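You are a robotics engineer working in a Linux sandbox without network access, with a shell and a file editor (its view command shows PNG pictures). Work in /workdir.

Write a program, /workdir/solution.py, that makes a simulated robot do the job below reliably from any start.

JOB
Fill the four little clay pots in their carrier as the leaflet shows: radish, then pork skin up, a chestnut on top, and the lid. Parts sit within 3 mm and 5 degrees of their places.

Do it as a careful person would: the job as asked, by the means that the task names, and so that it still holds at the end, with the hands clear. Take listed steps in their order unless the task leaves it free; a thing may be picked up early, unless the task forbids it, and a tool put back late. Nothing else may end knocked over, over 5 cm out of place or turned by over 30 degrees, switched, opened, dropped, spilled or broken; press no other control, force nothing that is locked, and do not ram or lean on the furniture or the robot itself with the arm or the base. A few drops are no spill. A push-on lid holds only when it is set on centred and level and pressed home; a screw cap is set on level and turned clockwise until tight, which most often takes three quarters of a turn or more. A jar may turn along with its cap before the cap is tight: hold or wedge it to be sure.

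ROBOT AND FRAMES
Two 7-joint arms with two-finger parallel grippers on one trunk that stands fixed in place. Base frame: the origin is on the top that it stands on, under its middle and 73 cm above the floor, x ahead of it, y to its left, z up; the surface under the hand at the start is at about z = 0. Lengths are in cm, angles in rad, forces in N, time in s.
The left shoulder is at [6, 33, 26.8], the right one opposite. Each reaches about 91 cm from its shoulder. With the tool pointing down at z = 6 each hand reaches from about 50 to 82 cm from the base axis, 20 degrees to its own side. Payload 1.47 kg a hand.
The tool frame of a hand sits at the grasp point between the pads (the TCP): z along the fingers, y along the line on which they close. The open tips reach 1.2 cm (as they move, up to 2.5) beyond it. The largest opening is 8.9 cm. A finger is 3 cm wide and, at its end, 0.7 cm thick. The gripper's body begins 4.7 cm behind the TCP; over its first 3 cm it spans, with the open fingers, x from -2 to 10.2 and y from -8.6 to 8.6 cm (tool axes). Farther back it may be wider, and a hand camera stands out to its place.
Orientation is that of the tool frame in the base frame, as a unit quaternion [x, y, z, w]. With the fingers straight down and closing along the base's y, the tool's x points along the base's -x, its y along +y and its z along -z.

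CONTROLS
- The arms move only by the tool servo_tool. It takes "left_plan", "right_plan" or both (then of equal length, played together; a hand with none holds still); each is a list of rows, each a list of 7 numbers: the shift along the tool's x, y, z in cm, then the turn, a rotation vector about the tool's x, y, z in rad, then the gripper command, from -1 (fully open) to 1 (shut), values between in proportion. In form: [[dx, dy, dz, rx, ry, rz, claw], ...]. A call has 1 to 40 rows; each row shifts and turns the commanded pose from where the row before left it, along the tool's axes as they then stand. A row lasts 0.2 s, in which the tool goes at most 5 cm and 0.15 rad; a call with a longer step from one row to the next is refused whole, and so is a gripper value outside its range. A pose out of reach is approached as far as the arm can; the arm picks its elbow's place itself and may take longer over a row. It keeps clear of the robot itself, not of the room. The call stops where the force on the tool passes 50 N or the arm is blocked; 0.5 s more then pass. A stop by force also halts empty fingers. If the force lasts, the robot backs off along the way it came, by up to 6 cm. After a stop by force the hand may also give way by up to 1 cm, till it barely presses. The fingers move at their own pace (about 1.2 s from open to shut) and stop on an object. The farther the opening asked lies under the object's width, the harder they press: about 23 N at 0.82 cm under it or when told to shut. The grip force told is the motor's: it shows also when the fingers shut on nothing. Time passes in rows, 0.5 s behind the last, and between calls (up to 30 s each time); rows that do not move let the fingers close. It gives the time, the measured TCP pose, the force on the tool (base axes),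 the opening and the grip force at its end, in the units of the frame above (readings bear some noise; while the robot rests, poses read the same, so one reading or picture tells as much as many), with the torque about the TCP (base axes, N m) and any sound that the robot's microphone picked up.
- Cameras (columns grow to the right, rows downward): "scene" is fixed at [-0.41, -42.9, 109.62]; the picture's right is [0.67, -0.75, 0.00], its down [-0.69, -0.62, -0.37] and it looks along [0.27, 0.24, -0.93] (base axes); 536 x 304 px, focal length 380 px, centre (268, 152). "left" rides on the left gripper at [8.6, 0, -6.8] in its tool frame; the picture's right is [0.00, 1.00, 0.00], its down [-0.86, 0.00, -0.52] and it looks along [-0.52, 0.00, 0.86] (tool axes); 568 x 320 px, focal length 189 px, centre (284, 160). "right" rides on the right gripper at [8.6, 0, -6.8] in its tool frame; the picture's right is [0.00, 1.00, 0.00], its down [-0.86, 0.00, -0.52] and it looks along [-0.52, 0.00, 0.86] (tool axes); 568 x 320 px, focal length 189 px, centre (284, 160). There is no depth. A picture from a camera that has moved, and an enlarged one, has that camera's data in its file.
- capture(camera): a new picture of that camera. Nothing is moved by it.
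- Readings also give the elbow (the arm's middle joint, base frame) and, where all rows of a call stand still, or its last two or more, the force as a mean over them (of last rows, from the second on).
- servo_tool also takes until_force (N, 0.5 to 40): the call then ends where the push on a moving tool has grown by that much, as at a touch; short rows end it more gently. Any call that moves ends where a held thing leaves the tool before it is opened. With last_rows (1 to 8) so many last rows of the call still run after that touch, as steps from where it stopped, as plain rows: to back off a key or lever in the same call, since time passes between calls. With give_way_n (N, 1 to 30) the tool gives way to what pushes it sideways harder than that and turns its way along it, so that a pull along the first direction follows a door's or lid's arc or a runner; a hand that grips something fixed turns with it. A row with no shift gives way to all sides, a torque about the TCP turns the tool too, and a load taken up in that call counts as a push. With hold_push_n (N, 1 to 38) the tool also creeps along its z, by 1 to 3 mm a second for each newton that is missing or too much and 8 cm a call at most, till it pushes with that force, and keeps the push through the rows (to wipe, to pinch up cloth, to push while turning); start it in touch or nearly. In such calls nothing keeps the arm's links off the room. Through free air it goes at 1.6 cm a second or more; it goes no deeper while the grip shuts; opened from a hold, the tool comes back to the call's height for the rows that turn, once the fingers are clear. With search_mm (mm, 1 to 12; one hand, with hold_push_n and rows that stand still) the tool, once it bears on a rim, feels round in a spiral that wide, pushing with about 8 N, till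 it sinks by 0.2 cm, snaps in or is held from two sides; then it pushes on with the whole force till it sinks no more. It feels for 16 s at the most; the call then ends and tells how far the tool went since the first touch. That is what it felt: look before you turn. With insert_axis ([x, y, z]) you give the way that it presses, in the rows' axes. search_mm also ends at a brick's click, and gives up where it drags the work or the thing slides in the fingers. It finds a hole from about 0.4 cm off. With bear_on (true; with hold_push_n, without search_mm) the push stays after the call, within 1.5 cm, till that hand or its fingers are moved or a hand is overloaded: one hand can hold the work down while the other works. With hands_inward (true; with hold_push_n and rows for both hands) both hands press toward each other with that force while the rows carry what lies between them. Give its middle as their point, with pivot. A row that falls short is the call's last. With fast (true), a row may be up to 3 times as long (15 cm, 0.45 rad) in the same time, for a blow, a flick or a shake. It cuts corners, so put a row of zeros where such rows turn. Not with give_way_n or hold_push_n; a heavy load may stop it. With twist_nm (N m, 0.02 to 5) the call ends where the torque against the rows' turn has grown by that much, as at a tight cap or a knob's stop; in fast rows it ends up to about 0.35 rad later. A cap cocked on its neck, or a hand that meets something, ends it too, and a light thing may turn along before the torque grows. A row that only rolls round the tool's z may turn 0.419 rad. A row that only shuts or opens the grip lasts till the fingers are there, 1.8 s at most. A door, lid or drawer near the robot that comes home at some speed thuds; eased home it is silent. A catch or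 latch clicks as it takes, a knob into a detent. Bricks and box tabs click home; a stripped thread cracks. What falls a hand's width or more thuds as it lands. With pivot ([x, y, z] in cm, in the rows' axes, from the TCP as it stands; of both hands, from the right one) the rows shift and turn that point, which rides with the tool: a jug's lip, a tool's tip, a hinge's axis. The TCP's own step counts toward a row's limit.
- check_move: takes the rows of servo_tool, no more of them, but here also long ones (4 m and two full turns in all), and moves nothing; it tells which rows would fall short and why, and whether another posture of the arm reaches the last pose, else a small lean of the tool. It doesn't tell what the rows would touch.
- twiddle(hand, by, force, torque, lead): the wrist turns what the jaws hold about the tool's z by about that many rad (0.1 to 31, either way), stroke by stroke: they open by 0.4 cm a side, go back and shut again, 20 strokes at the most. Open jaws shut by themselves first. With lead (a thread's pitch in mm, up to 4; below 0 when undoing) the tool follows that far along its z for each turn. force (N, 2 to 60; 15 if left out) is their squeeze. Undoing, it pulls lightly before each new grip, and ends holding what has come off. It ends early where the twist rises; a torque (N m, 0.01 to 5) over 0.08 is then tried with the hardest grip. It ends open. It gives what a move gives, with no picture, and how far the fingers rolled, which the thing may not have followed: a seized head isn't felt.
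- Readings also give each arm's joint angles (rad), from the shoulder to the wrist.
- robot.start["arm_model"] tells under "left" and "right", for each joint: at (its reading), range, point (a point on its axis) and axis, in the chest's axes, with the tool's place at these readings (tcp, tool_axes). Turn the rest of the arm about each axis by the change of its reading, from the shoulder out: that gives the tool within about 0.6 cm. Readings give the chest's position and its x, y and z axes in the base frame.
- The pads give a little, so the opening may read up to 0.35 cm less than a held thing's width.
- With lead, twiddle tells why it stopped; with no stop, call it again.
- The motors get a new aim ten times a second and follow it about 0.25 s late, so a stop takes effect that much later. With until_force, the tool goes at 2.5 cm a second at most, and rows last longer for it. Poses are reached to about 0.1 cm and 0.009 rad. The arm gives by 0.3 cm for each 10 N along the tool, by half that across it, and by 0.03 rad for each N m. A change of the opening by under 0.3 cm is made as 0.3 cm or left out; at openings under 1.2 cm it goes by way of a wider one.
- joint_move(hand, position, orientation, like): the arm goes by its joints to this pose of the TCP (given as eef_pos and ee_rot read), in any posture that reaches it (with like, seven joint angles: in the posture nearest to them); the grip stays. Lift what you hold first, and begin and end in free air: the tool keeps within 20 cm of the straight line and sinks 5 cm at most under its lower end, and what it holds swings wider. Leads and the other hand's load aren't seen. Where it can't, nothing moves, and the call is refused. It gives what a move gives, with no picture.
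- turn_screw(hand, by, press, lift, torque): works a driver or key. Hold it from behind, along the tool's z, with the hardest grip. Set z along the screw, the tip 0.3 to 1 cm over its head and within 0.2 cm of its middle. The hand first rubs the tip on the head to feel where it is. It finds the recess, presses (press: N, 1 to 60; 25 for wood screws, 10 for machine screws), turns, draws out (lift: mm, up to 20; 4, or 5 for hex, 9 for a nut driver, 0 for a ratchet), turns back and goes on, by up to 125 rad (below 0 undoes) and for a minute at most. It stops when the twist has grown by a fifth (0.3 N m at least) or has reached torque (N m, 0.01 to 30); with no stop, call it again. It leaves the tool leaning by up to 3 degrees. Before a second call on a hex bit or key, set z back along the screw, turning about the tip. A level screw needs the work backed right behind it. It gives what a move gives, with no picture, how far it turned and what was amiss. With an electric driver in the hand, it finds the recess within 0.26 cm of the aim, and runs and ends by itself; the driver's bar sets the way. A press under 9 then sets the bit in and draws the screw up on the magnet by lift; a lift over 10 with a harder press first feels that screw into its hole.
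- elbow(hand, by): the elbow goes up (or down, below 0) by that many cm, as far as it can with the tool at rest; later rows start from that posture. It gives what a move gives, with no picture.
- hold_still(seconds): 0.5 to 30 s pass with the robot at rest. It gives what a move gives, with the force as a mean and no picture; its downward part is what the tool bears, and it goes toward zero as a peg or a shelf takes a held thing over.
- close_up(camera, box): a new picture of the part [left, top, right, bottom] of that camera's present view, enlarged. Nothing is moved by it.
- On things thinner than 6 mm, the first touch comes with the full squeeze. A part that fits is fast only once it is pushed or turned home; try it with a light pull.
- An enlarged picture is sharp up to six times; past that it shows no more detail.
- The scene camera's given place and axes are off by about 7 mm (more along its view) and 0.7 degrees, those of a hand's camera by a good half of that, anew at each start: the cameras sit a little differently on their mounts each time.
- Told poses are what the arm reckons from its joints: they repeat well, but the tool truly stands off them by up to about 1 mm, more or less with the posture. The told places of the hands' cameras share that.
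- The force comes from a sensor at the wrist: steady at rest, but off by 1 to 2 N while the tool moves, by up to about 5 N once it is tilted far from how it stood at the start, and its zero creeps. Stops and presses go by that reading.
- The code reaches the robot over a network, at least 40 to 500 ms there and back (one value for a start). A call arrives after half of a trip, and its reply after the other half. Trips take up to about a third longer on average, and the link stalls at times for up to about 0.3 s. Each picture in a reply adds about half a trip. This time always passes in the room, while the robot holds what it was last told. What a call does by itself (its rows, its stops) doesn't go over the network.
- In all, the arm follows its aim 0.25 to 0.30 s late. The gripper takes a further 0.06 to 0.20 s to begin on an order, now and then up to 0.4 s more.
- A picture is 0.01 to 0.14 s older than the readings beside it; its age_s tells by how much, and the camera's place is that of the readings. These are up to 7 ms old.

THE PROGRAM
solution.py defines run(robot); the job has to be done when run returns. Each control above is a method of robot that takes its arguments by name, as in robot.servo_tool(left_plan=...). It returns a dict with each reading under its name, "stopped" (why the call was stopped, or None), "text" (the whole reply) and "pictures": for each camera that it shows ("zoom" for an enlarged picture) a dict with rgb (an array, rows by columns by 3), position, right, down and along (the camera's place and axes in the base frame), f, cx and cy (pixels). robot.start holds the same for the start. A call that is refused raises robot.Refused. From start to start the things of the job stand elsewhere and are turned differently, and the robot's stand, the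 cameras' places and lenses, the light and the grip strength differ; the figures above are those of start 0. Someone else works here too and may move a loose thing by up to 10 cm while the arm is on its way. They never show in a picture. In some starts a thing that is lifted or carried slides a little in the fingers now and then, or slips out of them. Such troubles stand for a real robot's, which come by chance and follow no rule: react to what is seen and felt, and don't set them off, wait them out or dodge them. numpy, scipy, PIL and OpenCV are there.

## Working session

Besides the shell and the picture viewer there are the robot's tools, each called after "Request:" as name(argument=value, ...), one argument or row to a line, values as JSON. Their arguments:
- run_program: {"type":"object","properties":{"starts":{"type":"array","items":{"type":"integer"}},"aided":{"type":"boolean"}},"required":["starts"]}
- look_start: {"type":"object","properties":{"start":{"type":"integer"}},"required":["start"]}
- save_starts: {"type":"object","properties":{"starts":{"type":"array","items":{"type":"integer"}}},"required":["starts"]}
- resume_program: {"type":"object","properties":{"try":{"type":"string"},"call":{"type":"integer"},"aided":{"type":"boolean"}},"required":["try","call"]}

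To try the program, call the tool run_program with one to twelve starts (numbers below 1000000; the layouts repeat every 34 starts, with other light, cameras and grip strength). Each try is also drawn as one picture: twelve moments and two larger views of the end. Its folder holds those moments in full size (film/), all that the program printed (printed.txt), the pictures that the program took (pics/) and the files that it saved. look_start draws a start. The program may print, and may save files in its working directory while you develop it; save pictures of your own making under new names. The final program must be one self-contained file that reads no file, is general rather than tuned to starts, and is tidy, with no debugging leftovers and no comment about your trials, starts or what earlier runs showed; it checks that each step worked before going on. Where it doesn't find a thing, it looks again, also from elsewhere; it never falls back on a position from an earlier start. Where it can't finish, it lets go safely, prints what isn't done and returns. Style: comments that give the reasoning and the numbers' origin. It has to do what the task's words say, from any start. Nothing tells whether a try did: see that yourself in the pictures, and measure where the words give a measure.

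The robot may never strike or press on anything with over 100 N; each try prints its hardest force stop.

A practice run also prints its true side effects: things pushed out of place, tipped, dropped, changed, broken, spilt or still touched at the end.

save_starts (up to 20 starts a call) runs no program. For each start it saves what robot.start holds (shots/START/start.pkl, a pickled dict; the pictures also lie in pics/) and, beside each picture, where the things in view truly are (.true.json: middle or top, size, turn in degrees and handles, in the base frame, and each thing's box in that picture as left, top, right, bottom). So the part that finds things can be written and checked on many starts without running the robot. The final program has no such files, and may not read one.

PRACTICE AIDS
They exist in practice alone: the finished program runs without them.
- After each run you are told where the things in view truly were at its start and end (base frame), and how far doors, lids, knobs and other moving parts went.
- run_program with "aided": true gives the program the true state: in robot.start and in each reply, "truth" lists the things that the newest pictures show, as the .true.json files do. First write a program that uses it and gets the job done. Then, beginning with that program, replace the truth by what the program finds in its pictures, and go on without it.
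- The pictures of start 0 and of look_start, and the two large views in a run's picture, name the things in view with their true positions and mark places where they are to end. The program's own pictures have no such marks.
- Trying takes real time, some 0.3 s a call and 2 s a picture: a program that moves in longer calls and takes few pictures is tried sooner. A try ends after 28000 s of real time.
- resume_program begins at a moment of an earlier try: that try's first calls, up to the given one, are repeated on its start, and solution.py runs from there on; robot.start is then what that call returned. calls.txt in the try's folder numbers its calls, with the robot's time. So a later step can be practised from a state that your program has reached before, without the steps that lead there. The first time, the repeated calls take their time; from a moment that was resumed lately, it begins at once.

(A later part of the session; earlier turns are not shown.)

```bash
cd /workdir; cat dev/src/c_motion.py
```

```text
# ---------------------------------------------------------------- moving

DOWN = np.diag([-1.0, 1.0, -1.0])
RIM = 1.0           # the trays' rims, the tallest things that the height map does not list
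WALL = 14.0         # the window sill begins this far behind the leaflet's foot


def pointing(heading, pitch=0.0):
    """Tool axes: fingers down, the camera looking along `heading`, the fingers leaning that way."""
    return about_z(heading) @ DOWN @ turn((0, -pitch, 0))


def heading_of(T):
    return yaw_of(T[:3, :3] @ DOWN)


def skin(body, spacing):
    """Points spread over the faces of a convex body."""
    found = []
    for corners in body[ConvexHull(body).simplices]:
        n = int(norm(corners - np.roll(corners, 1, 0)).max() / spacing) + 1
        shares = grid(range(n + 1), range(n + 1)) / n
        shares = shares[shares.sum(1) < 1.001]
        found.append(corners[0] + shares @ (corners[1:] - corners[0]))
    points = np.vstack(found)
    return points[np.unique(np.round(points / spacing * 1.5), axis=0, return_index=True)[1]]


@lru_cache(maxsize=None)
def hand_skin(width):
    bodies = hand_bodies(width)
    return np.vstack(bodies + [skin(b, 0.8 if b[:, 2].max() > 0 else 2.0) for b in bodies])


@lru_cache(maxsize=None)
def kind_skin(kind):
    return np.vstack([kind.points] + [skin(solid, 1.0) for solid in kind.solids])


class Terrain:
    """A height map of all that the hand must stay above."""
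    CELL, CORNER, SHAPE = 0.2, np.array([-30.0, -110.0]), (600, 1100)
    TALL = 200

    def __init__(self, things, leaflet, bases):
        self.heights, self.grown = np.zeros(self.SHAPE, np.float32), {}
        x = self.CORNER[0] + self.CELL * np.arange(self.SHAPE[0])[:, None]
        y = self.CORNER[1] + self.CELL * np.arange(self.SHAPE[1])[None]
        solids = [apply(t.T, solid) for t in things for solid in t.kind.solids]
        for solid in sorted(solids, key=lambda s: s[:, 2].max()):
            cells = np.round((solid[:, :2] - self.CORNER) / self.CELL).astype(np.int32)
            cv2.fillConvexPoly(self.heights, cv2.convexHull(cells[:, ::-1].copy()),
                               float(solid[:, 2].max()))
        behind, beside = x - leaflet[0], abs(y - leaflet[1]) - LEAFLET_HALF
        slope = np.clip((behind + 0.4) / LEAFLET_RUN, 0, LEAFLET_TOP + 1) * (beside < 0.6)
        self.heights = np.maximum(self.heights, slope + self.TALL * (behind > WALL)).astype("f4")
        for base in bases:      # the arms' feet are 6.3 in radius
            self.heights[np.hypot(x - base[0], y - base[1]) < 6.8] = self.TALL

    def under(self, points, margin):
        """The greatest height within `margin` of each point."""
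        if margin not in self.grown:
            size = 2 * round(margin / self.CELL) + 1
            disc = cv2.getStructuringElement(cv2.MORPH_ELLIPSE, (size, size))
            self.grown[margin] = cv2.dilate(self.heights, disc)
        cells = np.round((points[..., :2] - self.CORNER) / self.CELL).astype(int)
        cells = np.clip(cells, 0, np.array(self.SHAPE) - 1)
        return self.grown[margin][cells[..., 0], cells[..., 1]]

    def overlap(self, poses, cloud, margin, floor=0.0):
        """How far each pose has to rise for the cloud to be clear (below 0: its room to sink)."""
        points = cloud @ np.swapaxes(poses[..., :3, :3], -1, -2) + poses[..., None, :3, 3]
        return (np.maximum(self.under(points, margin), floor) - points[..., 2]).max(-1)


class Arm:
    """One arm: where it can go, and smooth moves that end where they should."""

    def __init__(self, robot, side):
        self.robot, self.side = robot, side
        model = robot.start["arm_model"][side]
        self.shoulder = np.array(model["point"][0]) + robot.start["chest position"]
        self.sense = -np.sign(model["axis"][0][2])      # of the last joint against the heading
        self.opening, self.load = 8.9, None             # `load` is a Thing in the tool frame
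        self.mount, self.wood = np.zeros(6), None
        self.read(robot.start)
        picture = robot.start["pictures"][side]
        self.eye = inverse(self.T) @ View(picture, self.mount, 0).told
        self.lens = picture["f"], np.array([picture["cx"], picture["cy"]])

    def read(self, reply, aim=None):
        def reading(name):
            return reply[f"{self.side}_{name}"]

        self.T = pose(reading("eef_pos"), Rotation.from_quat(reading("ee_rot")).as_matrix())
        self.width, self.grip = reading("width"), reading("finger_force")
        self.roll = PI + self.sense * reading("joint angles")[6]
        self.elbow = np.array(reading("elbow"))
        # Rows go on from the pose last commanded, which the arm holds to about 0.5 mm.
        self.aim = self.T
        if aim is not None:
            off, twist = aim[:3, 3] - self.T[:3, 3], turn_vector(self.T[:3, :3].T @ aim[:3, :3])
            self.aim = pose(self.T[:3, 3] + off * 0.06 / max(norm(off), 0.06),
                            self.T[:3, :3] @ turn(twist * 0.005 / max(norm(twist), 0.005)))

    # The wrist lies 24.7 behind the TCP, and the forearm ends 7.6 beside it.  Upper arm and
    # forearm span 64.9 when straight and 13.1 when folded; a little less with the elbow swung out.
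    # The last joint cannot turn the heading through the arm's own bearing.

    def wrist(self, T):
        return T[..., :3, 3] - 24.7 * T[..., :3, 2] - self.shoulder

    def bearing(self, points):
        return np.arctan2(points[..., 1] - self.shoulder[1], points[..., 0] - self.shoulder[0])

    def twist(self, T):
        x, y, _ = self.wrist(T)
        return (heading_of(T) - np.arctan2(y, x)) % (2 * PI)

    def span(self, T):
        wrist = self.wrist(T)
        along = np.sum(wrist * T[..., :3, 2], -1)
        return np.hypot(np.sqrt(np.maximum(norm(wrist) ** 2 - along ** 2, 0)) - 7.6, along)

    def cramp(self, T):
        """By how much a pose is too near for the arm to take it with its elbow up."""
        return np.maximum(np.maximum(15 - self.span(T), 19 - norm(self.wrist(T)[..., :2])), 0)

    def in_range(self, poses):
        return np.all((self.cramp(poses) < 5) & (self.span(poses) < 63.3))

    def reaches(self, T):
        return self.in_range(T) and abs(self.twist(T) - PI) < PI - 0.3

    def present_twist(self):
        return self.roll + wrap(self.twist(self.aim) - self.roll)

    def cloud(self):
        points = hand_skin(round(self.width, 1))
        if self.load:
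            points = np.vstack([points, apply(self.load.T, kind_skin(self.load.kind))])
        return points

    def curve(self, goal, via):
        """Poses from here to the goal, bent toward `via`, the wrist turning within its range."""
        ends = np.array([self.aim, goal])
        wrists = self.wrist(ends)
        bearings = self.bearing(ends[:, :3, 3])
        offsets = (self.present_twist(), self.twist(goal)) \
            + wrap(np.arctan2(wrists[:, 1], wrists[:, 0]) - bearings)
        a, b = ends[:, :3, 3]
        via = np.r_[via, (a[2] + b[2]) / 2]
        count = int(max((norm(via - a) + norm(b - via)) / 0.8, np.ptp(offsets) / 0.08)) + 4
        t = np.linspace(0, 1, count)[:, None]
        places = (1 - t) ** 2 * a + 2 * t * (1 - t) * via + t ** 2 * b
        headings = self.bearing(places) + offsets[0] + (offsets[1] - offsets[0]) * t[:, 0]
        lean, last = (about_z(-heading_of(T)) @ T[:3, :3] for T in ends)
        poses = np.tile(np.eye(4), (count, 1, 1))
        poses[:, :3, :3] = turn(headings[:, None] * (0, 0, 1)) @ lean \
            @ turn(t * turn_vector(lean.T @ last))
        poses[:, :3, 3] = places
        return poses

    def route(self, goal, terrain):
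        """Legs (up, across, down) to the goal, or None.

        A load travels just above what lies in its way, and round tall things where it can,
        so that it has not far to fall.  The empty hand keeps well clear of everything."""
        start, cloud = self.aim, self.cloud()
        middle = (start[:2, 3] + goal[:2, 3]) / 2
        spread = np.linspace(-30, 30, 7) if apart(start, goal) > 3 else [0]
        vias = sorted(middle + grid(spread, spread), key=lambda via: norm(via - middle))
        for margin, gap in ((0.6, 0.6), (0.2, 0.5)) if self.load else ((1.4, 1.5), (0.2, 0.8)):
            best, least = None, np.inf
            for via in vias:
                path = self.curve(goal, via)
                along = np.r_[0, np.cumsum(norm(np.diff(path[:, :2, 3], axis=0)))]
                if along[-1] > least:
                    continue
                z = path[:, 2, 3]
                need = z + terrain.overlap(path, cloud, margin, RIM) + gap
                if self.load:
                    z = np.where(np.arange(len(z)) % (len(z) - 1), z.min(), z)
                    need = np.maximum(need, z)
                # No dips between obstacles, and no climb steeper than about 55 degrees.
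                need = np.minimum(np.maximum.accumulate(need),
                                  np.maximum.accumulate(need[::-1])[::-1])
                need = (need - 1.4 * abs(along - along[:, None])).max(1)
                path[:, 2, 3] = np.maximum(z, need)
                climb = path[:, 2, 3] - z.min() if self.load else path[:, 2, 3] - z
                cost = along[-1] + np.sum(climb[1:] * np.diff(along)) * (0.5 if self.load else 0.05)
                cost += 3 * np.sum(self.cramp(path)[1:] * np.diff(along))
                if cost < least and path[:, 2, 3].max() < 50 and self.in_range(path):
                    best, least = path, cost
            if best is not None:
                return [np.array([start, best[0]]), best, np.array([best[-1], goal])]
        return None

    def rows(self, poses):
        claw = float(np.clip(1 - self.opening / 4.45, -1, 1))
        steps = [inverse(a) @ b for a, b in zip([self.aim] + list(poses), poses)]
        return [[*map(float, s[:3, 3]), *map(float, turn_vector(s[:3, :3])), claw] for s in steps]

    def allows(self, legs):
        """Whether the arm itself says that it can follow these legs."""
        poses = [T for leg in legs for T in leg[::-max(1, len(leg) // 10)][::-1]]
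        try:
            reply = self.robot.check_move(**{f"{self.side}_plan": self.rows(poses)})
        except self.robot.Refused:
            return False
        return "every row is in reach" in reply["text"]

    def play(self, poses, **stops):
        """One call.  Gives the reason if it was stopped; a load that has gone is a setback."""
        reply = self.robot.servo_tool(**{f"{self.side}_plan": self.rows(poses)}, **stops)
        self.read(reply, None if reply["stopped"] else poses[-1])
        if self.load and not self.holds(self.load.kind):
            print("slip at", np.round(apply(self.T, self.load.middle), 1), self.width, self.grip, len(poses), np.round(poses[-1][:3, 3], 1), reply["text"][:100].replace("\n", " "))
            name, self.load = self.load.kind.name, None
            raise Setback(f"the {name} slipped out of the fingers")
        return reply["stopped"]

    def holds(self, kind):
        return self.grip > 2 and self.width > max(self.opening + 0.06, 0.6 * kind.width)

    def follow(self, legs):
        """Goes along the legs, easing in and out of each: 5 cm and 0.15 rad a row at most."""
        speed, call = 3.0 if self.load else 4.7, []
        for leg in legs:
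            steps = [inverse(a) @ b for a, b in zip(leg, leg[1:])]
            turns = np.array([turn_vector(step[:3, :3]) for step in steps])
            shifts = np.array([step[:3, 3] for step in steps])
            effort = np.r_[0, np.cumsum(np.maximum(norm(shifts) / speed, norm(turns) / 0.14))]
            if effort[-1] < 0.004:
                continue
            parts = int(effort[-1] / 24) + 1
            count = int(1.5 * effort[-1] / parts) + 2
            for part in range(parts):
                t = np.arange(1, count + 1) / count
                at = np.interp((part + t * t * (3 - 2 * t)) / parts * effort[-1],
                               effort, np.arange(len(leg)))
                k = np.minimum(at.astype(int), len(steps) - 1)
                piece = [leg[i] @ pose(s * shifts[i], turn(s * turns[i])) for i, s in zip(k, at - k)]
                if len(call) + count >= 40:
                    self.run(call)
                    call = []
                call += piece + piece[-1:]      # one row at rest: the arm follows a row late
        if call:
            self.run(call)

    def run(self, poses):
        stopped = self.play(poses)
        if stopped or norm(self.T[:3, 3] - poses[-1][:3, 3]) > 0.6:
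            raise Setback(f"the {self.side} arm did not get there ({stopped})")

    def straight(self, goal):
        self.follow([np.array([self.aim, goal])])

    def lift_elbow(self):
        """Turns of the wrist and poses near the foot swing the elbow aside, and there it stays."""
        aside = (about_z(-self.bearing(self.wrist(self.T) + self.shoulder)) @ (self.elbow - self.shoulder))[1]
        if abs(aside) > 11 and self.span(self.T) > 15:
            self.read(self.robot.elbow(hand=self.side, by=40), self.aim)

    def travel(self, goals, terrain, sink=0.0):
        """Goes to the first of these poses that it can, and from which it can then sink so far.
        Gives that pose, or None."""
        if not self.load:
            self.lift_elbow()
        for goal in itertools.islice(goals, 8):
            legs = self.route(goal, terrain)
            if legs and self.allows(legs + [np.array([raised(goal, -sink)])]):
                self.follow(legs)
                return goal
        return None

    def feel(self, goal, step, force):
        """Goes straight to the goal in short rows; true if it touched something on the way."""
        start = self.aim
        shift, twist = goal[:3, 3] - start[:3, 3], turn_vector(start[:3, :3].T @ goal[:3, :3])
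        count = min(int(max(norm(shift) / step, norm(twist) / 0.05)) + 1, 40)
        poses = [pose(start[:3, 3] + t * shift, start[:3, :3] @ turn(t * twist))
                 for t in np.arange(1, count + 1) / count]
        touched = bool(self.play(poses, until_force=force))
        if not touched and norm(self.T[:3, 3] - goal[:3, 3]) > 0.6:
            raise Setback(f"the {self.side} arm fell short")
        return touched

    def jaws(self, opening):
        self.opening = opening
        self.play([self.aim])

    def grasp(self, kind):
        """Shuts the jaws by the least steps that they make, till they hold."""
        for step in range(3):
            self.jaws(max(kind.squeeze - 0.3 * step, 0))
            if self.grip > 2.8:
                break
        return self.holds(kind) and abs(self.width - kind.width) < 0.35

    def snap(self, point=None, radius=None):
        """A picture: the whole view, or enlarged so as to show `radius` round a point."""
        if point is None:
            picture = self.robot.capture(camera=self.side)["pictures"][self.side]
        else:
            focal, centre = self.lens
            around = apply(inverse(self.T @ self.eye), point) + ring(radius, 0, 4)
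            pixels = centre + focal * around[:, :2] / np.maximum(around[:, 2:], 1)
            half = np.clip((np.ptp(pixels, axis=0) / 2 / centre).max(), 1 / 6, 1) * centre
            middle = np.clip((pixels.max(0) + pixels.min(0)) / 2, half, 2 * centre - half)
            box = [int(round(v)) for v in (*(middle - half), *(middle + half))]
            picture = self.robot.close_up(camera=self.side, box=box)["pictures"]["zoom"]
        if self.wood is None:
            self.wood = wood_tones(View(picture, self.mount, 0))
        hand = [apply(self.T, body) for body in hand_bodies(self.width)[:6]]
        return View(picture, self.mount, self.wood, hand)
```

```bash
cd /workdir; cat dev/src/d_job.py
```

```text
# ---------------------------------------------------------------- the job

# Ways to look at a thing: (pitch of the hand, angle of the line of sight from the fingers' axis).
# The fingers hide what lies beyond 0.6, and the picture ends at -0.16.
FROM_ABOVE = [(-0.3, 0.33), (0, 0.25), (0.3, 0.25)]
ASLANT = [(0, 0.54), (0.3, 0.45), (-0.3, 0.58)]
HEADINGS = np.arange(24) * PI / 12


class Job:
    def __init__(self, robot):
        self.robot = robot
        self.arms = {side: Arm(robot, side) for side in ("left", "right")}
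        self.arm = self.arms["left"]
        self.carrier = None
        self.leaflet = None                     # middle of its foot
        self.loose = []                         # all parts that are not in place
        self.stacks = [[] for _ in RECESSES]    # what is in place, from the pot up
        self.measured = set()                   # (side, recess) whose pot that hand has measured
        self.closest = []                       # the last close pictures of a loose part
        self.mirages = []                       # places where a close look found nothing

    # ---- what is where

    def things(self):
        placed = [thing for stack in self.stacks for thing in stack]
        return [self.carrier] * bool(self.carrier) + placed + self.loose

    def terrain(self, without=()):
        # Till the leaflet has been found, the hands only go back, away from it.
        leaflet = (90, 0) if self.leaflet is None else self.leaflet
        return Terrain([t for t in self.things() if t not in without], leaflet,
                       [arm.shoulder for arm in self.arms.values()] + [(0, 0)])

    def masks(self, views, thing, without=()):
        others = [t for t in self.things() if t not in without]
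        if self.arm.load and self.arm.load not in without:
            others.append(Thing(self.arm.load.kind, self.arm.T @ self.arm.load.T))
        return [view.free_of(others, thing) for view in views]

    def surface(self, places, views):
        """Height of what a thing would lie on at these places: top, tray or carrier."""
        around = np.zeros(len(places))
        for view in views:
            pixels = view.project(places[:, None] * (1, 1, 0) + ring(2.7, 0.5, 8))
            around = np.maximum(around, sample(view.colours["tray"], pixels).mean(1))
        local = apply(inverse(self.carrier.T), places)[:, :2]
        sunk = norm(local[:, None] - RECESSES[:, :2]).min(1) < 2.0
        return np.where(abs(local).max(1) < 10.6, 2.0 - sunk, 0.48 * (around > 0.2))

    def target(self, kind, recess):
        """Where a part belongs: over the recess, or over the pot as it really stands."""
        T = self.carrier.T @ pose(RECESSES[recess])
        if kind is not POT:
            T[:2, 3] += (self.stacks[recess][0].T - T)[:2, 3] * (1 if kind is LID else 0.6)
        T[2, 3] = kind.seat
        return T

    # ---- looking

    def camera_poses(self, point, ways, distance, heading=None):
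        """Hand poses that see the point from this far, the handiest first."""
        arm, terrain, found = self.arm, self.terrain(), []
        cloud = arm.cloud()
        now = arm.present_twist()
        for (rank, (pitch, angle)), h in itertools.product(
                enumerate(ways), np.r_[heading_of(arm.aim), HEADINGS] if heading is None else heading):
            R = pointing(h, pitch)
            spot = arm.eye[:3, 3] + distance * np.array([-np.sin(angle), 0, np.cos(angle)])
            T = pose(point - R @ spot, R)
            sight = R @ (arm.eye[:3, 3] - spot) / distance
            for back in (0, 3, 6, 10):
                far = pose(back * sight) @ T
                if arm.reaches(far) and not arm.cramp(far) and terrain.overlap(far, cloud, 1.4, RIM) < -1.5:
                    line = point + np.arange(5, distance)[:, None] * sight
                    hidden = (terrain.under(line, 0.2) > line[:, 2]).any()
                    found.append((abs(arm.twist(far) - now) + 2 * rank + back / 3 + 3 * hidden, far))
                    break
        return [T for _, T in sorted(found, key=lambda entry: entry[0])]

    def look(self, thing, *ways_in_turn, spare=1.0):
        """Enlarged pictures of a thing, one for each list of ways."""
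        views, radius = [], thing.kind.radius
        if self.arm.opening < 8.9 and not self.arm.load:
            self.arm.jaws(8.9)
        for ways in ways_in_turn:
            poses = self.camera_poses(thing.middle, ways, 13 + radius)
            if self.arm.travel(poses, self.terrain()) is not None:
                views.append(self.arm.snap(thing.middle, norm(thing.kind.points - thing.kind.middle).max() + spare))
        if not views:
            raise Setback(f"found no way to look at the {thing.kind.name}")
        return views

    def wide_view(self, point, height=40):
        poses = self.camera_poses(np.r_[point[:2], 0], [(-0.3, 0.4), (0, 0.4)], height)
        return [] if self.arm.travel(poses, self.terrain()) is None else [self.arm.snap()]

    def find_carrier(self, views):
        """Finds the carrier, where it was or anywhere else; what stands in it moves along."""
        probes, old = carrier_probes([bool(stack) for stack in self.stacks]), self.carrier
        # Of its four equal turns, the one meant has the ears running left to right.
        yaw = -PI / 2 if old is None else yaw_of(old.T)
        steps = np.arange(-1, 1.1, 0.25)
        if old is not None:
            x, y = old.T[:2, 3]
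            check = fit(old, views, self.masks(views, old), ON_A_SURFACE, (0.6, 0.4, 0.3))
            if check.score > 0.5 and apart(check.T, old.T) < 0.3 \
                    and abs(wrap(yaw_of(check.T) - yaw)) < 0.025:
                return True
            xs, ys = np.arange(x - 15, x + 15, 0.7), np.arange(y - 15, y + 15, 0.7)
        else:
            xs, ys = np.arange(14, 46, 0.7), np.arange(-40, 30, 0.7)
        (x, y, yaw), _ = best_placing(views, probes, grid(xs, ys, yaw + np.arange(-6, 7) * 0.12))
        (x, y, yaw), value = best_placing(views, probes, grid(x + steps, y + steps, yaw + steps / 10))
        print("carrier", np.round([x, y, np.degrees(yaw), value], 2))
        if value < 0.6:
            return False
        self.move_carrier(pose((x, y, 0), about_z(yaw)))
        check = fit(self.carrier, views, self.masks(views, self.carrier), ON_A_SURFACE, (0.6, 0.4, 0.3))
        self.move_carrier(check.T)
        self.measured.clear()
        return True

    def move_carrier(self, T):
        T = pose(T[:3, 3] * (1, 1, 0), about_z(yaw_of(T)))
        for thing in itertools.chain(*self.stacks):
            thing.T = T @ inverse(self.carrier.T) @ thing.T
        self.carrier = Thing(CARRIER, T)

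    def find_leaflet(self, views):
        x, y = self.carrier.T[:2, 3]
        near = grid(np.arange(x + 8, x + 40, 0.4), np.arange(y - 25, y + 25, 0.5), (0,))
        (x, y, _), value = best_placing(views, leaflet_probes(), near)
        print("leaflet", np.round([x, y, value], 2))
        if value > 0.9:
            self.leaflet = (x, y)
        return value > 0.9

    def leaflet_body(self):
        x, y = self.leaflet
        return np.vstack([grid((x + LEAFLET_RUN * z - 0.3,), (y - LEAFLET_HALF, y + LEAFLET_HALF), (z,))
                          for z in (0, LEAFLET_TOP)])

    def detect(self, views):
        """Brings the list of loose parts up to date, as far as these pictures show them."""
        x, y = self.leaflet
        places = grid(np.arange(-8, x + WALL, 0.5), np.arange(y - 65, y + 60, 0.5), (0,))
        places = places[(places[:, 0] < x - 1) | (abs(places[:, 1] - y) > LEAFLET_HALF + 1)]
        placed = list(itertools.chain(*self.stacks))
        masks = []
        for view in views:
            masks.append(view.free.copy())
            held = [Thing(self.arm.load.kind, self.arm.T @ self.arm.load.T)] if self.arm.load else []
            for body in [self.leaflet_body()] + [apply(t.T, t.kind.points) for t in placed + held]:
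                view.paint(masks[-1], body, 0.2)
        found = []
        for kind in STEPS:
            if all(len(stack) > STEPS.index(kind) for stack in self.stacks):
                continue
            hint = np.zeros(len(places), bool)
            for view, free in zip(views, masks):
                pixels = view.project(places + kind.middle + (0, 0, 0.5))
                hint |= view.sees(pixels, free) & (sample(view.colours[kind.colour], pixels) > 0.6)
            spots = places[hint]
            if len(spots) == 0:
                continue
            spots[:, 2] = self.surface(spots, views)
            R = about_z(yaw_of(self.carrier.T))
            values, _ = match_views(kind, R, spots, views, masks)
            while values.max() > 0.4:
                k = values.argmax()
                found.append(Thing(kind, pose(spots[k], R), values[k]))
                values[norm(spots - spots[k]) < 1.5 * kind.radius] = 0
        kept = []
        for old in self.loose:
            twins = [t for t in found if t.kind is old.kind and apart(t.T, old.T) < 1.0]
            shown = match_views(old.kind, old.T[:3, :3], old.T[None, :3, 3], views,
                                [np.minimum(a, b) for a, b in zip(masks, self.masks(views, old))])[1][0]
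            if twins or shown < 0.7:
                kept.append(old)
        # Big parts explain their pixels first: a bit of a lid looks much like pork.
        self.loose = []
        for thing in sorted(kept + found, key=lambda t: -t.score - 0.1 * t.kind.radius - 0.2 * (t in kept)):
            if any(apart(thing.T, t.T) < 0.75 * (thing.kind.radius + t.kind.radius)
                   for t in self.loose + [stack[0] for stack in self.stacks if stack]):
                continue
            if thing not in kept:
                value, _ = match_views(thing.kind, thing.T[:3, :3], thing.T[None, :3, 3], views, masks)
                if value[0] < 0.4:
                    continue
            self.loose.append(thing)
            for view, free in zip(views, masks):
                view.paint(free, apply(thing.T, thing.kind.points), 0.3)

    def overview(self, points):
        views = [view for point in points for view in self.wide_view(np.asarray(point))]
        if views:
            self.detect(views)
        return views

    # ---- getting ready

    def park(self):
        """The arm swings out to its own side, clear of the other arm's work."""
        arm = self.arm
        bearing = 1.25 * np.sign(arm.shoulder[1])
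        place = arm.shoulder * (1, 1, 0) + about_z(bearing) @ (27, 0, 30)
        twist = np.clip(arm.present_twist(), 1, 2 * PI - 1)
        if arm.travel([pose(place, pointing(bearing + twist))], self.terrain()) is None:
            raise Setback(f"could not park the {arm.side} arm")

    def take_arm(self, side):
        if self.arm.side != side:
            self.park()
            self.arm = self.arms[side]

    def calibrate(self):
        """Six looks at the empty carrier, from three sides and two heights, off its middle."""
        arm, views = self.arm, []
        centre = self.carrier.T[:3, 3] + (0, 0, 2)
        stations = [(1.3, 27, 0.5, 8), (3.1, 27, 0.35, -8), (4.9, 27, 0.5, 7),
                    (4.9, 19, 0.4, -5), (3.1, 19, 0.45, 5), (1.3, 19, 0.4, -5)]
        for twist, distance, angle, aside in stations[::1 if arm.present_twist() < PI else -1]:
            heading = arm.bearing(centre) + twist
            point = centre + about_z(heading) @ (0, aside, 0)
            poses = self.camera_poses(point, [(0, angle)], distance + 3, heading + np.array([0, 0.5, -0.5]))
            if arm.travel(poses, self.terrain()) is not None:
                views.append(arm.snap(centre, 10))
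        if len(views) < 4:
            raise Setback("could not get round the carrier")
        mount, T, share = fit_mount(views, self.carrier)
        print("mount", arm.side, np.round(mount, 4), np.round(T[:2, 3], 2), np.degrees(yaw_of(T)), share)
        if share < 0.7:
            raise Setback("the pictures of the carrier do not agree")
        arm.mount = mount
        self.move_carrier(T)

    def get_ready(self):
        for side in ("right", "left"):
            self.arm = arm = self.arms[side]
            back = arm.aim.copy()
            back[:3, 3] = min(back[0, 3], 38), back[1, 3], 33
            arm.straight(back)
            if side == "right":
                self.park()
        views = []
        for y in (-5, -15, 10):
            poses = self.camera_poses(np.array([30.0, y, 0]), [(-0.2, 0.4)], 42, [0.1, 0.5])
            if self.arm.travel(poses, self.terrain()) is not None:
                self.arm.wood = None
                views.append(self.arm.snap())
                if self.find_carrier(views) and self.find_leaflet(views):
                    break
        centre = self.carrier.T[:2, 3]
        self.calibrate()
        self.overview([centre + (-8, 25), centre + (10, 18)])
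        self.take_arm("right")
        self.arm.wood = None
        self.overview([centre + (0, -10)])
        self.calibrate()
        self.overview([centre + (12, -22), centre + (-6, -35)])

    # ---- one part

    def examine(self, guess):
        """The exact pose of a loose part, from close by."""
        self.closest = views = self.look(guess, FROM_ABOVE, ASLANT, spare=2.2 if guess.kind is CHESTNUT else 1)
        thing = locate(guess, views, self.masks(views, guess))
        print("examine", show(guess), show(thing))
        self.loose.remove(guess)
        if thing.score < 0.55:
            self.mirages.append(guess)
            raise Setback(f"the {guess.kind.name} is not where it seemed to be")
        floor = self.surface(thing.T[None, :3, 3], views)[0]
        if abs(thing.T[2, 3] - floor) < 0.25:
            thing.T[2, 3] = floor
        self.loose.append(thing)
        return thing

    def room(self, T, width, terrain):
        """The widest margin that the hand keeps all round at this pose; 0 if it does not fit."""
        cloud = hand_skin(width)
        return max([0] + [m for m in (0.2, 0.6, 1.4) if terrain.overlap(T, cloud, m) < 0])

    def set_downs(self, held, target, terrain, twist):
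        """(cost, hand pose) for each way to put a thing, held like this, on its target."""
        arm, kind = self.arm, held.kind
        ahead = heading_of(inverse(held.T)) + yaw_of(target)
        if kind.period:
            turns = np.arange(0, 2 * PI - 0.1, kind.period)
        else:
            turns = np.r_[HEADINGS, arm.bearing(target[:3, 3]) + twist] - ahead
        found = []
        for angle in turns:
            T = target @ pose(R=about_z(angle)) @ inverse(held.T)
            room = arm.reaches(T) and self.room(T, kind.release, terrain)
            if room:
                found.append((0.5 * abs(arm.twist(T) - twist) + 0.3 / room + 0.9 * arm.cramp(T), T))
        return sorted(found, key=lambda entry: entry[0])

    def grasps(self, thing, target, ignored):
        """Hand poses for taking a thing such that it can be put on its target, the best first."""
        arm, kind = self.arm, thing.kind
        terrain, at_target = self.terrain([thing]), self.terrain([thing] + ignored)
        headings = yaw_of(thing.T) + kind.grips if len(kind.grips) else HEADINGS
        found = []
        for pitch in (0, 0.3, -0.3, 0.55, -0.55) if kind in (POT, LID) else (0,):
            for heading in headings:
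                R = pointing(heading, pitch)
                T = pose(apply(thing.T, (0, 0, kind.touch)) - kind.depth * R[:, 2], R)
                room = arm.reaches(T) and self.room(T, kind.opening, terrain)
                ways = room and self.set_downs(Thing(kind, inverse(T) @ thing.T), target,
                                               at_target, arm.twist(T))
                if ways:
                    skew = abs(wrap(heading - yaw_of(thing.T), PI)) if kind is POT else 0
                    if kind is CHESTNUT:    # the tips go below the tray's rim: best along the tray
                        corners = apply(T, grid((-2, 2), (-3.3, 3.3), (2,)))
                        skew = -3 * np.mean([sample(view.colours["tray"], view.project(corners))
                                             for view in self.closest])
                    cost = 0.3 * abs(arm.twist(T) - arm.present_twist()) + 0.3 / room + skew \
                        + 6 * abs(pitch) + 0.9 * arm.cramp(T)
                    found.append((cost + ways[0][0], T))
            if len(found) >= 4 and min(cost for cost, _ in found) < 2.5:
                break
        return [T for _, T in sorted(found, key=lambda entry: entry[0])]

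    def pick(self, thing, grasps):
        arm, kind = self.arm, thing.kind
        arm.opening = kind.opening
        rise = kind.height - kind.touch + kind.depth + 3.3
        hovers = [raised(T, rise) for T in grasps]
        hover = arm.travel(hovers, self.terrain(), rise)
        if hover is None:
            raise Setback(f"found no way to take the {kind.name}")
        grasp = next(T for T, above in zip(grasps, hovers) if above is hover)
        if abs(arm.width - kind.opening) > 0.3:
            arm.jaws(kind.opening)
        if arm.feel(grasp, 0.5, 3):
            print("touch at pick", np.round(arm.T[:3, 3] - grasp[:3, 3], 2))
            if arm.T[2, 3] > grasp[2, 3] + 0.45:
                arm.straight(hover)
                raise Setback(f"the fingers met something on their way to the {kind.name}")
            arm.straight(raised(grasp, arm.T[2, 3] + 0.12 - grasp[2, 3]))     # a tray's rim
        taken = arm.grasp(kind)
        print("gripped", kind.name, arm.width, arm.grip, "at", np.round(arm.T[:3, 3], 2))
        if taken:
            held = inverse(arm.T) @ thing.T
            held[1, 3] -= apply(held, (0, 0, kind.touch))[1] * (kind is not CHESTNUT)    # the jaws centre it
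            load = Thing(kind, held)
            self.first_sight = self.see_load(load)[0]
            taken = self.first_sight.score > 0.2 and norm(self.first_sight.middle - load.middle) < 0.6
        if not taken:
            arm.jaws(kind.opening)
            arm.straight(hover)
            raise Setback(f"the fingers did not get hold of the {kind.name}")
        self.loose.remove(thing)
        arm.load = load

    def see_load(self, load):
        """How the load seems to sit in the fingers: it can slide along the pads and swing."""
        arm = self.arm
        view = arm.snap(apply(arm.T, load.middle), 6 if load.kind in (POT, LID) else 4.5)
        freedom = (0.5, 0.03, 0.5, 0.01, 0.15, 0.05 if load.kind in (POT, CHESTNUT) else 0.01)
        seen = fit(Thing(load.kind, arm.T @ load.T), [view], [view.free], freedom,
                   (0.3, 0.2, 0.12, 0.1), arm.T[:3, :3])
        seen.T = inverse(arm.T) @ seen.T
        print("held", load.kind.name, "shift", np.round(seen.middle - load.middle, 2),
              "turn", np.round(np.degrees(turn_vector(seen.T[:3, :3] @ load.T[:3, :3].T)), 1), "score %.2f" % seen.score)
        return seen, view

    def check_load(self):
        """One picture tells the distance badly, so only a clear change since the grip counts."""
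        arm, first = self.arm, self.first_sight
        seen, view = self.see_load(first)
        change = seen.T @ inverse(first.T)
        if seen.score > 0.3 and (norm(seen.middle - first.middle) > 0.25
                                 or norm(turn_vector(change[:3, :3])) > 0.04):
            print("SLID")
            arm.load, self.first_sight = Thing(seen.kind, change @ arm.load.T), seen
        return view

    def levelled(self, load):
        """Food settles flat by itself, and the fingers must go into the pot upright."""
        if load.kind in (POT, LID):
            return load
        R = DOWN @ about_z(yaw_of(DOWN @ load.T[:3, :3]))
        return Thing(load.kind, pose(load.middle - R @ load.kind.middle, R))

    def put(self, recess):
        arm, kind = self.arm, self.arm.load.kind
        stack, target = self.stacks[recess], self.target(kind, recess)
        terrain = self.terrain()
        top = max([2.0] + [t.T[2, 3] + t.kind.height for t in stack])

        def ways():
            found = self.set_downs(self.levelled(arm.load), target, self.terrain(stack), arm.present_twist())
            return [T for _, T in found]

        rise = top + 0.65 - kind.seat
        if arm.travel([raised(T, rise) for T in ways()], terrain, rise * (kind is not RADISH)) is None:
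            raise Setback(f"found no way to bring the {kind.name} to its place")
        self.check_load()
        goal = ways()[0]
        if kind is RADISH:
            arm.feel(raised(goal, 6.65 - (goal[2, 3] - 2.39)), 0.3, 3)
        elif kind in (PORK, CHESTNUT):
            arm.feel(raised(goal, rise), 0.3, 3)
            print("touch", arm.feel(raised(goal, 0.12), 0.25, 3), np.round(arm.T[:3, 3] - goal[:3, 3], 2))
        else:
            arm.feel(raised(goal, rise - 0.3), 0.3, 3)
            print("touch", arm.feel(raised(goal, -0.5), 0.12, 3), np.round(arm.T[:3, 3] - goal[:3, 3], 2))
        arm.load = None
        arm.jaws(kind.release)
        arm.straight(raised(arm.aim, max(top, kind.seat + kind.height) + 4 - arm.aim[2, 3]))
        return Thing(kind, target)

    def measure_pot(self, recess, views=None):
        stack = self.stacks[recess]
        views = views or self.look(stack[0], FROM_ABOVE)
        pot = fit(stack[0], views, self.masks(views, stack[0]), (1, 1, 0.1, 0.004, 0.004, 0.1))
        print("pot", show(stack[0]), show(pot))
        if pot.score < 0.4:
            raise Setback("a pot is not where it was")
        stack[0].T = pot.T
        self.measured.add((self.arm.side, recess))

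    def verify(self, guess, recess):
        kind, stack = guess.kind, self.stacks[recess]
        self.loose.append(guess)
        if kind in (POT, LID):
            views = self.look(guess, ASLANT, FROM_ABOVE)
        else:
            views = self.look(Thing(POT, raised(stack[0].T, 2)), FROM_ABOVE, spare=0)
            self.measure_pot(recess, views)
        masks = self.masks(views, guess)
        if kind in (POT, LID):
            thing = refit(guess, views, masks, ANY_WAY)
        else:
            thing = refit(guess, views, masks, (1, 1, 1.5, 0.004, 0.004, 0.3))
            print("raw", show(thing))
            eye, top = views[0].camera[:3, 3], apply(thing.T, (0, 0, kind.height))
            thing.T[:3, 3] += (top - eye) * (kind.seat - thing.T[2, 3]) / (top - eye)[2]
        target = self.target(kind, recess)
        off = inverse(target) @ thing.T
        print("placed", show(thing), "off", np.round(off[:3, 3], 2), "yaw %.1f" % np.degrees(wrap(yaw_of(off), kind.period or 1e-9)))
        self.loose.remove(guess)
        stack.append(thing)
        if kind is POT:
            self.measured.add((self.arm.side, recess))

    def next_kind(self):
        level = min(len(stack) for stack in self.stacks)
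        return STEPS[level] if level < len(STEPS) else None

    def choose(self, kind):
        centre = self.carrier.T
        found = [t for t in self.loose if t.kind is kind
                 and not any(m.kind is kind and apart(m.T, t.T) < 1 for m in self.mirages)]
        # Look-alikes lie far out; food is most likely on a tray, the rest is not.
        found = sorted(found, key=lambda t: -t.score + 0.004 * apart(t.T, centre)
                       - 0.3 * ((0.2 < t.T[2, 3] < 0.8) != (kind in (POT, LID))))
        found = found[:sum(len(stack) == STEPS.index(kind) for stack in self.stacks)]
        return min(found, key=lambda t: apart(t.T, centre), default=None)

    def place_next(self):
        kind = self.next_kind()
        self.take_arm("left" if kind in (POT, RADISH) else "right")
        guess = self.choose(kind)
        centre = self.carrier.T[:2, 3]
        views = self.wide_view(centre if guess is None else (centre + guess.T[:2, 3]) / 2, 34)
        self.find_carrier(views)
        self.detect(views)
        guess = self.choose(kind)
        if guess is None:
            raise Setback(f"no {kind.name} is in sight")
        # The farthest recess first, so that nothing is carried over finished work.
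        recess = max((i for i, stack in enumerate(self.stacks) if len(stack) == STEPS.index(kind)),
                     key=lambda i: apart(self.target(kind, i), guess.T))
        if kind is not POT and (self.arm.side, recess) not in self.measured:
            self.measure_pot(recess)
        thing = self.examine(guess)
        self.pick(thing, self.grasps(thing, self.target(kind, recess), self.stacks[recess]))
        self.verify(self.put(recess), recess)


def run(robot):
    job = Job(robot)
    job.get_ready()
    setbacks = 0
    while job.next_kind() and setbacks < 7:
        try:
            print("==", job.next_kind().name, robot.n, robot.time)
            job.place_next()
        except Setback as setback:
            print("SETBACK", robot.n, setback)
            setbacks += 1
            if job.arm.load:
                break
    job.park()
    print("done", [len(s) for s in job.stacks], "setbacks", setbacks, "time", robot.time)
```

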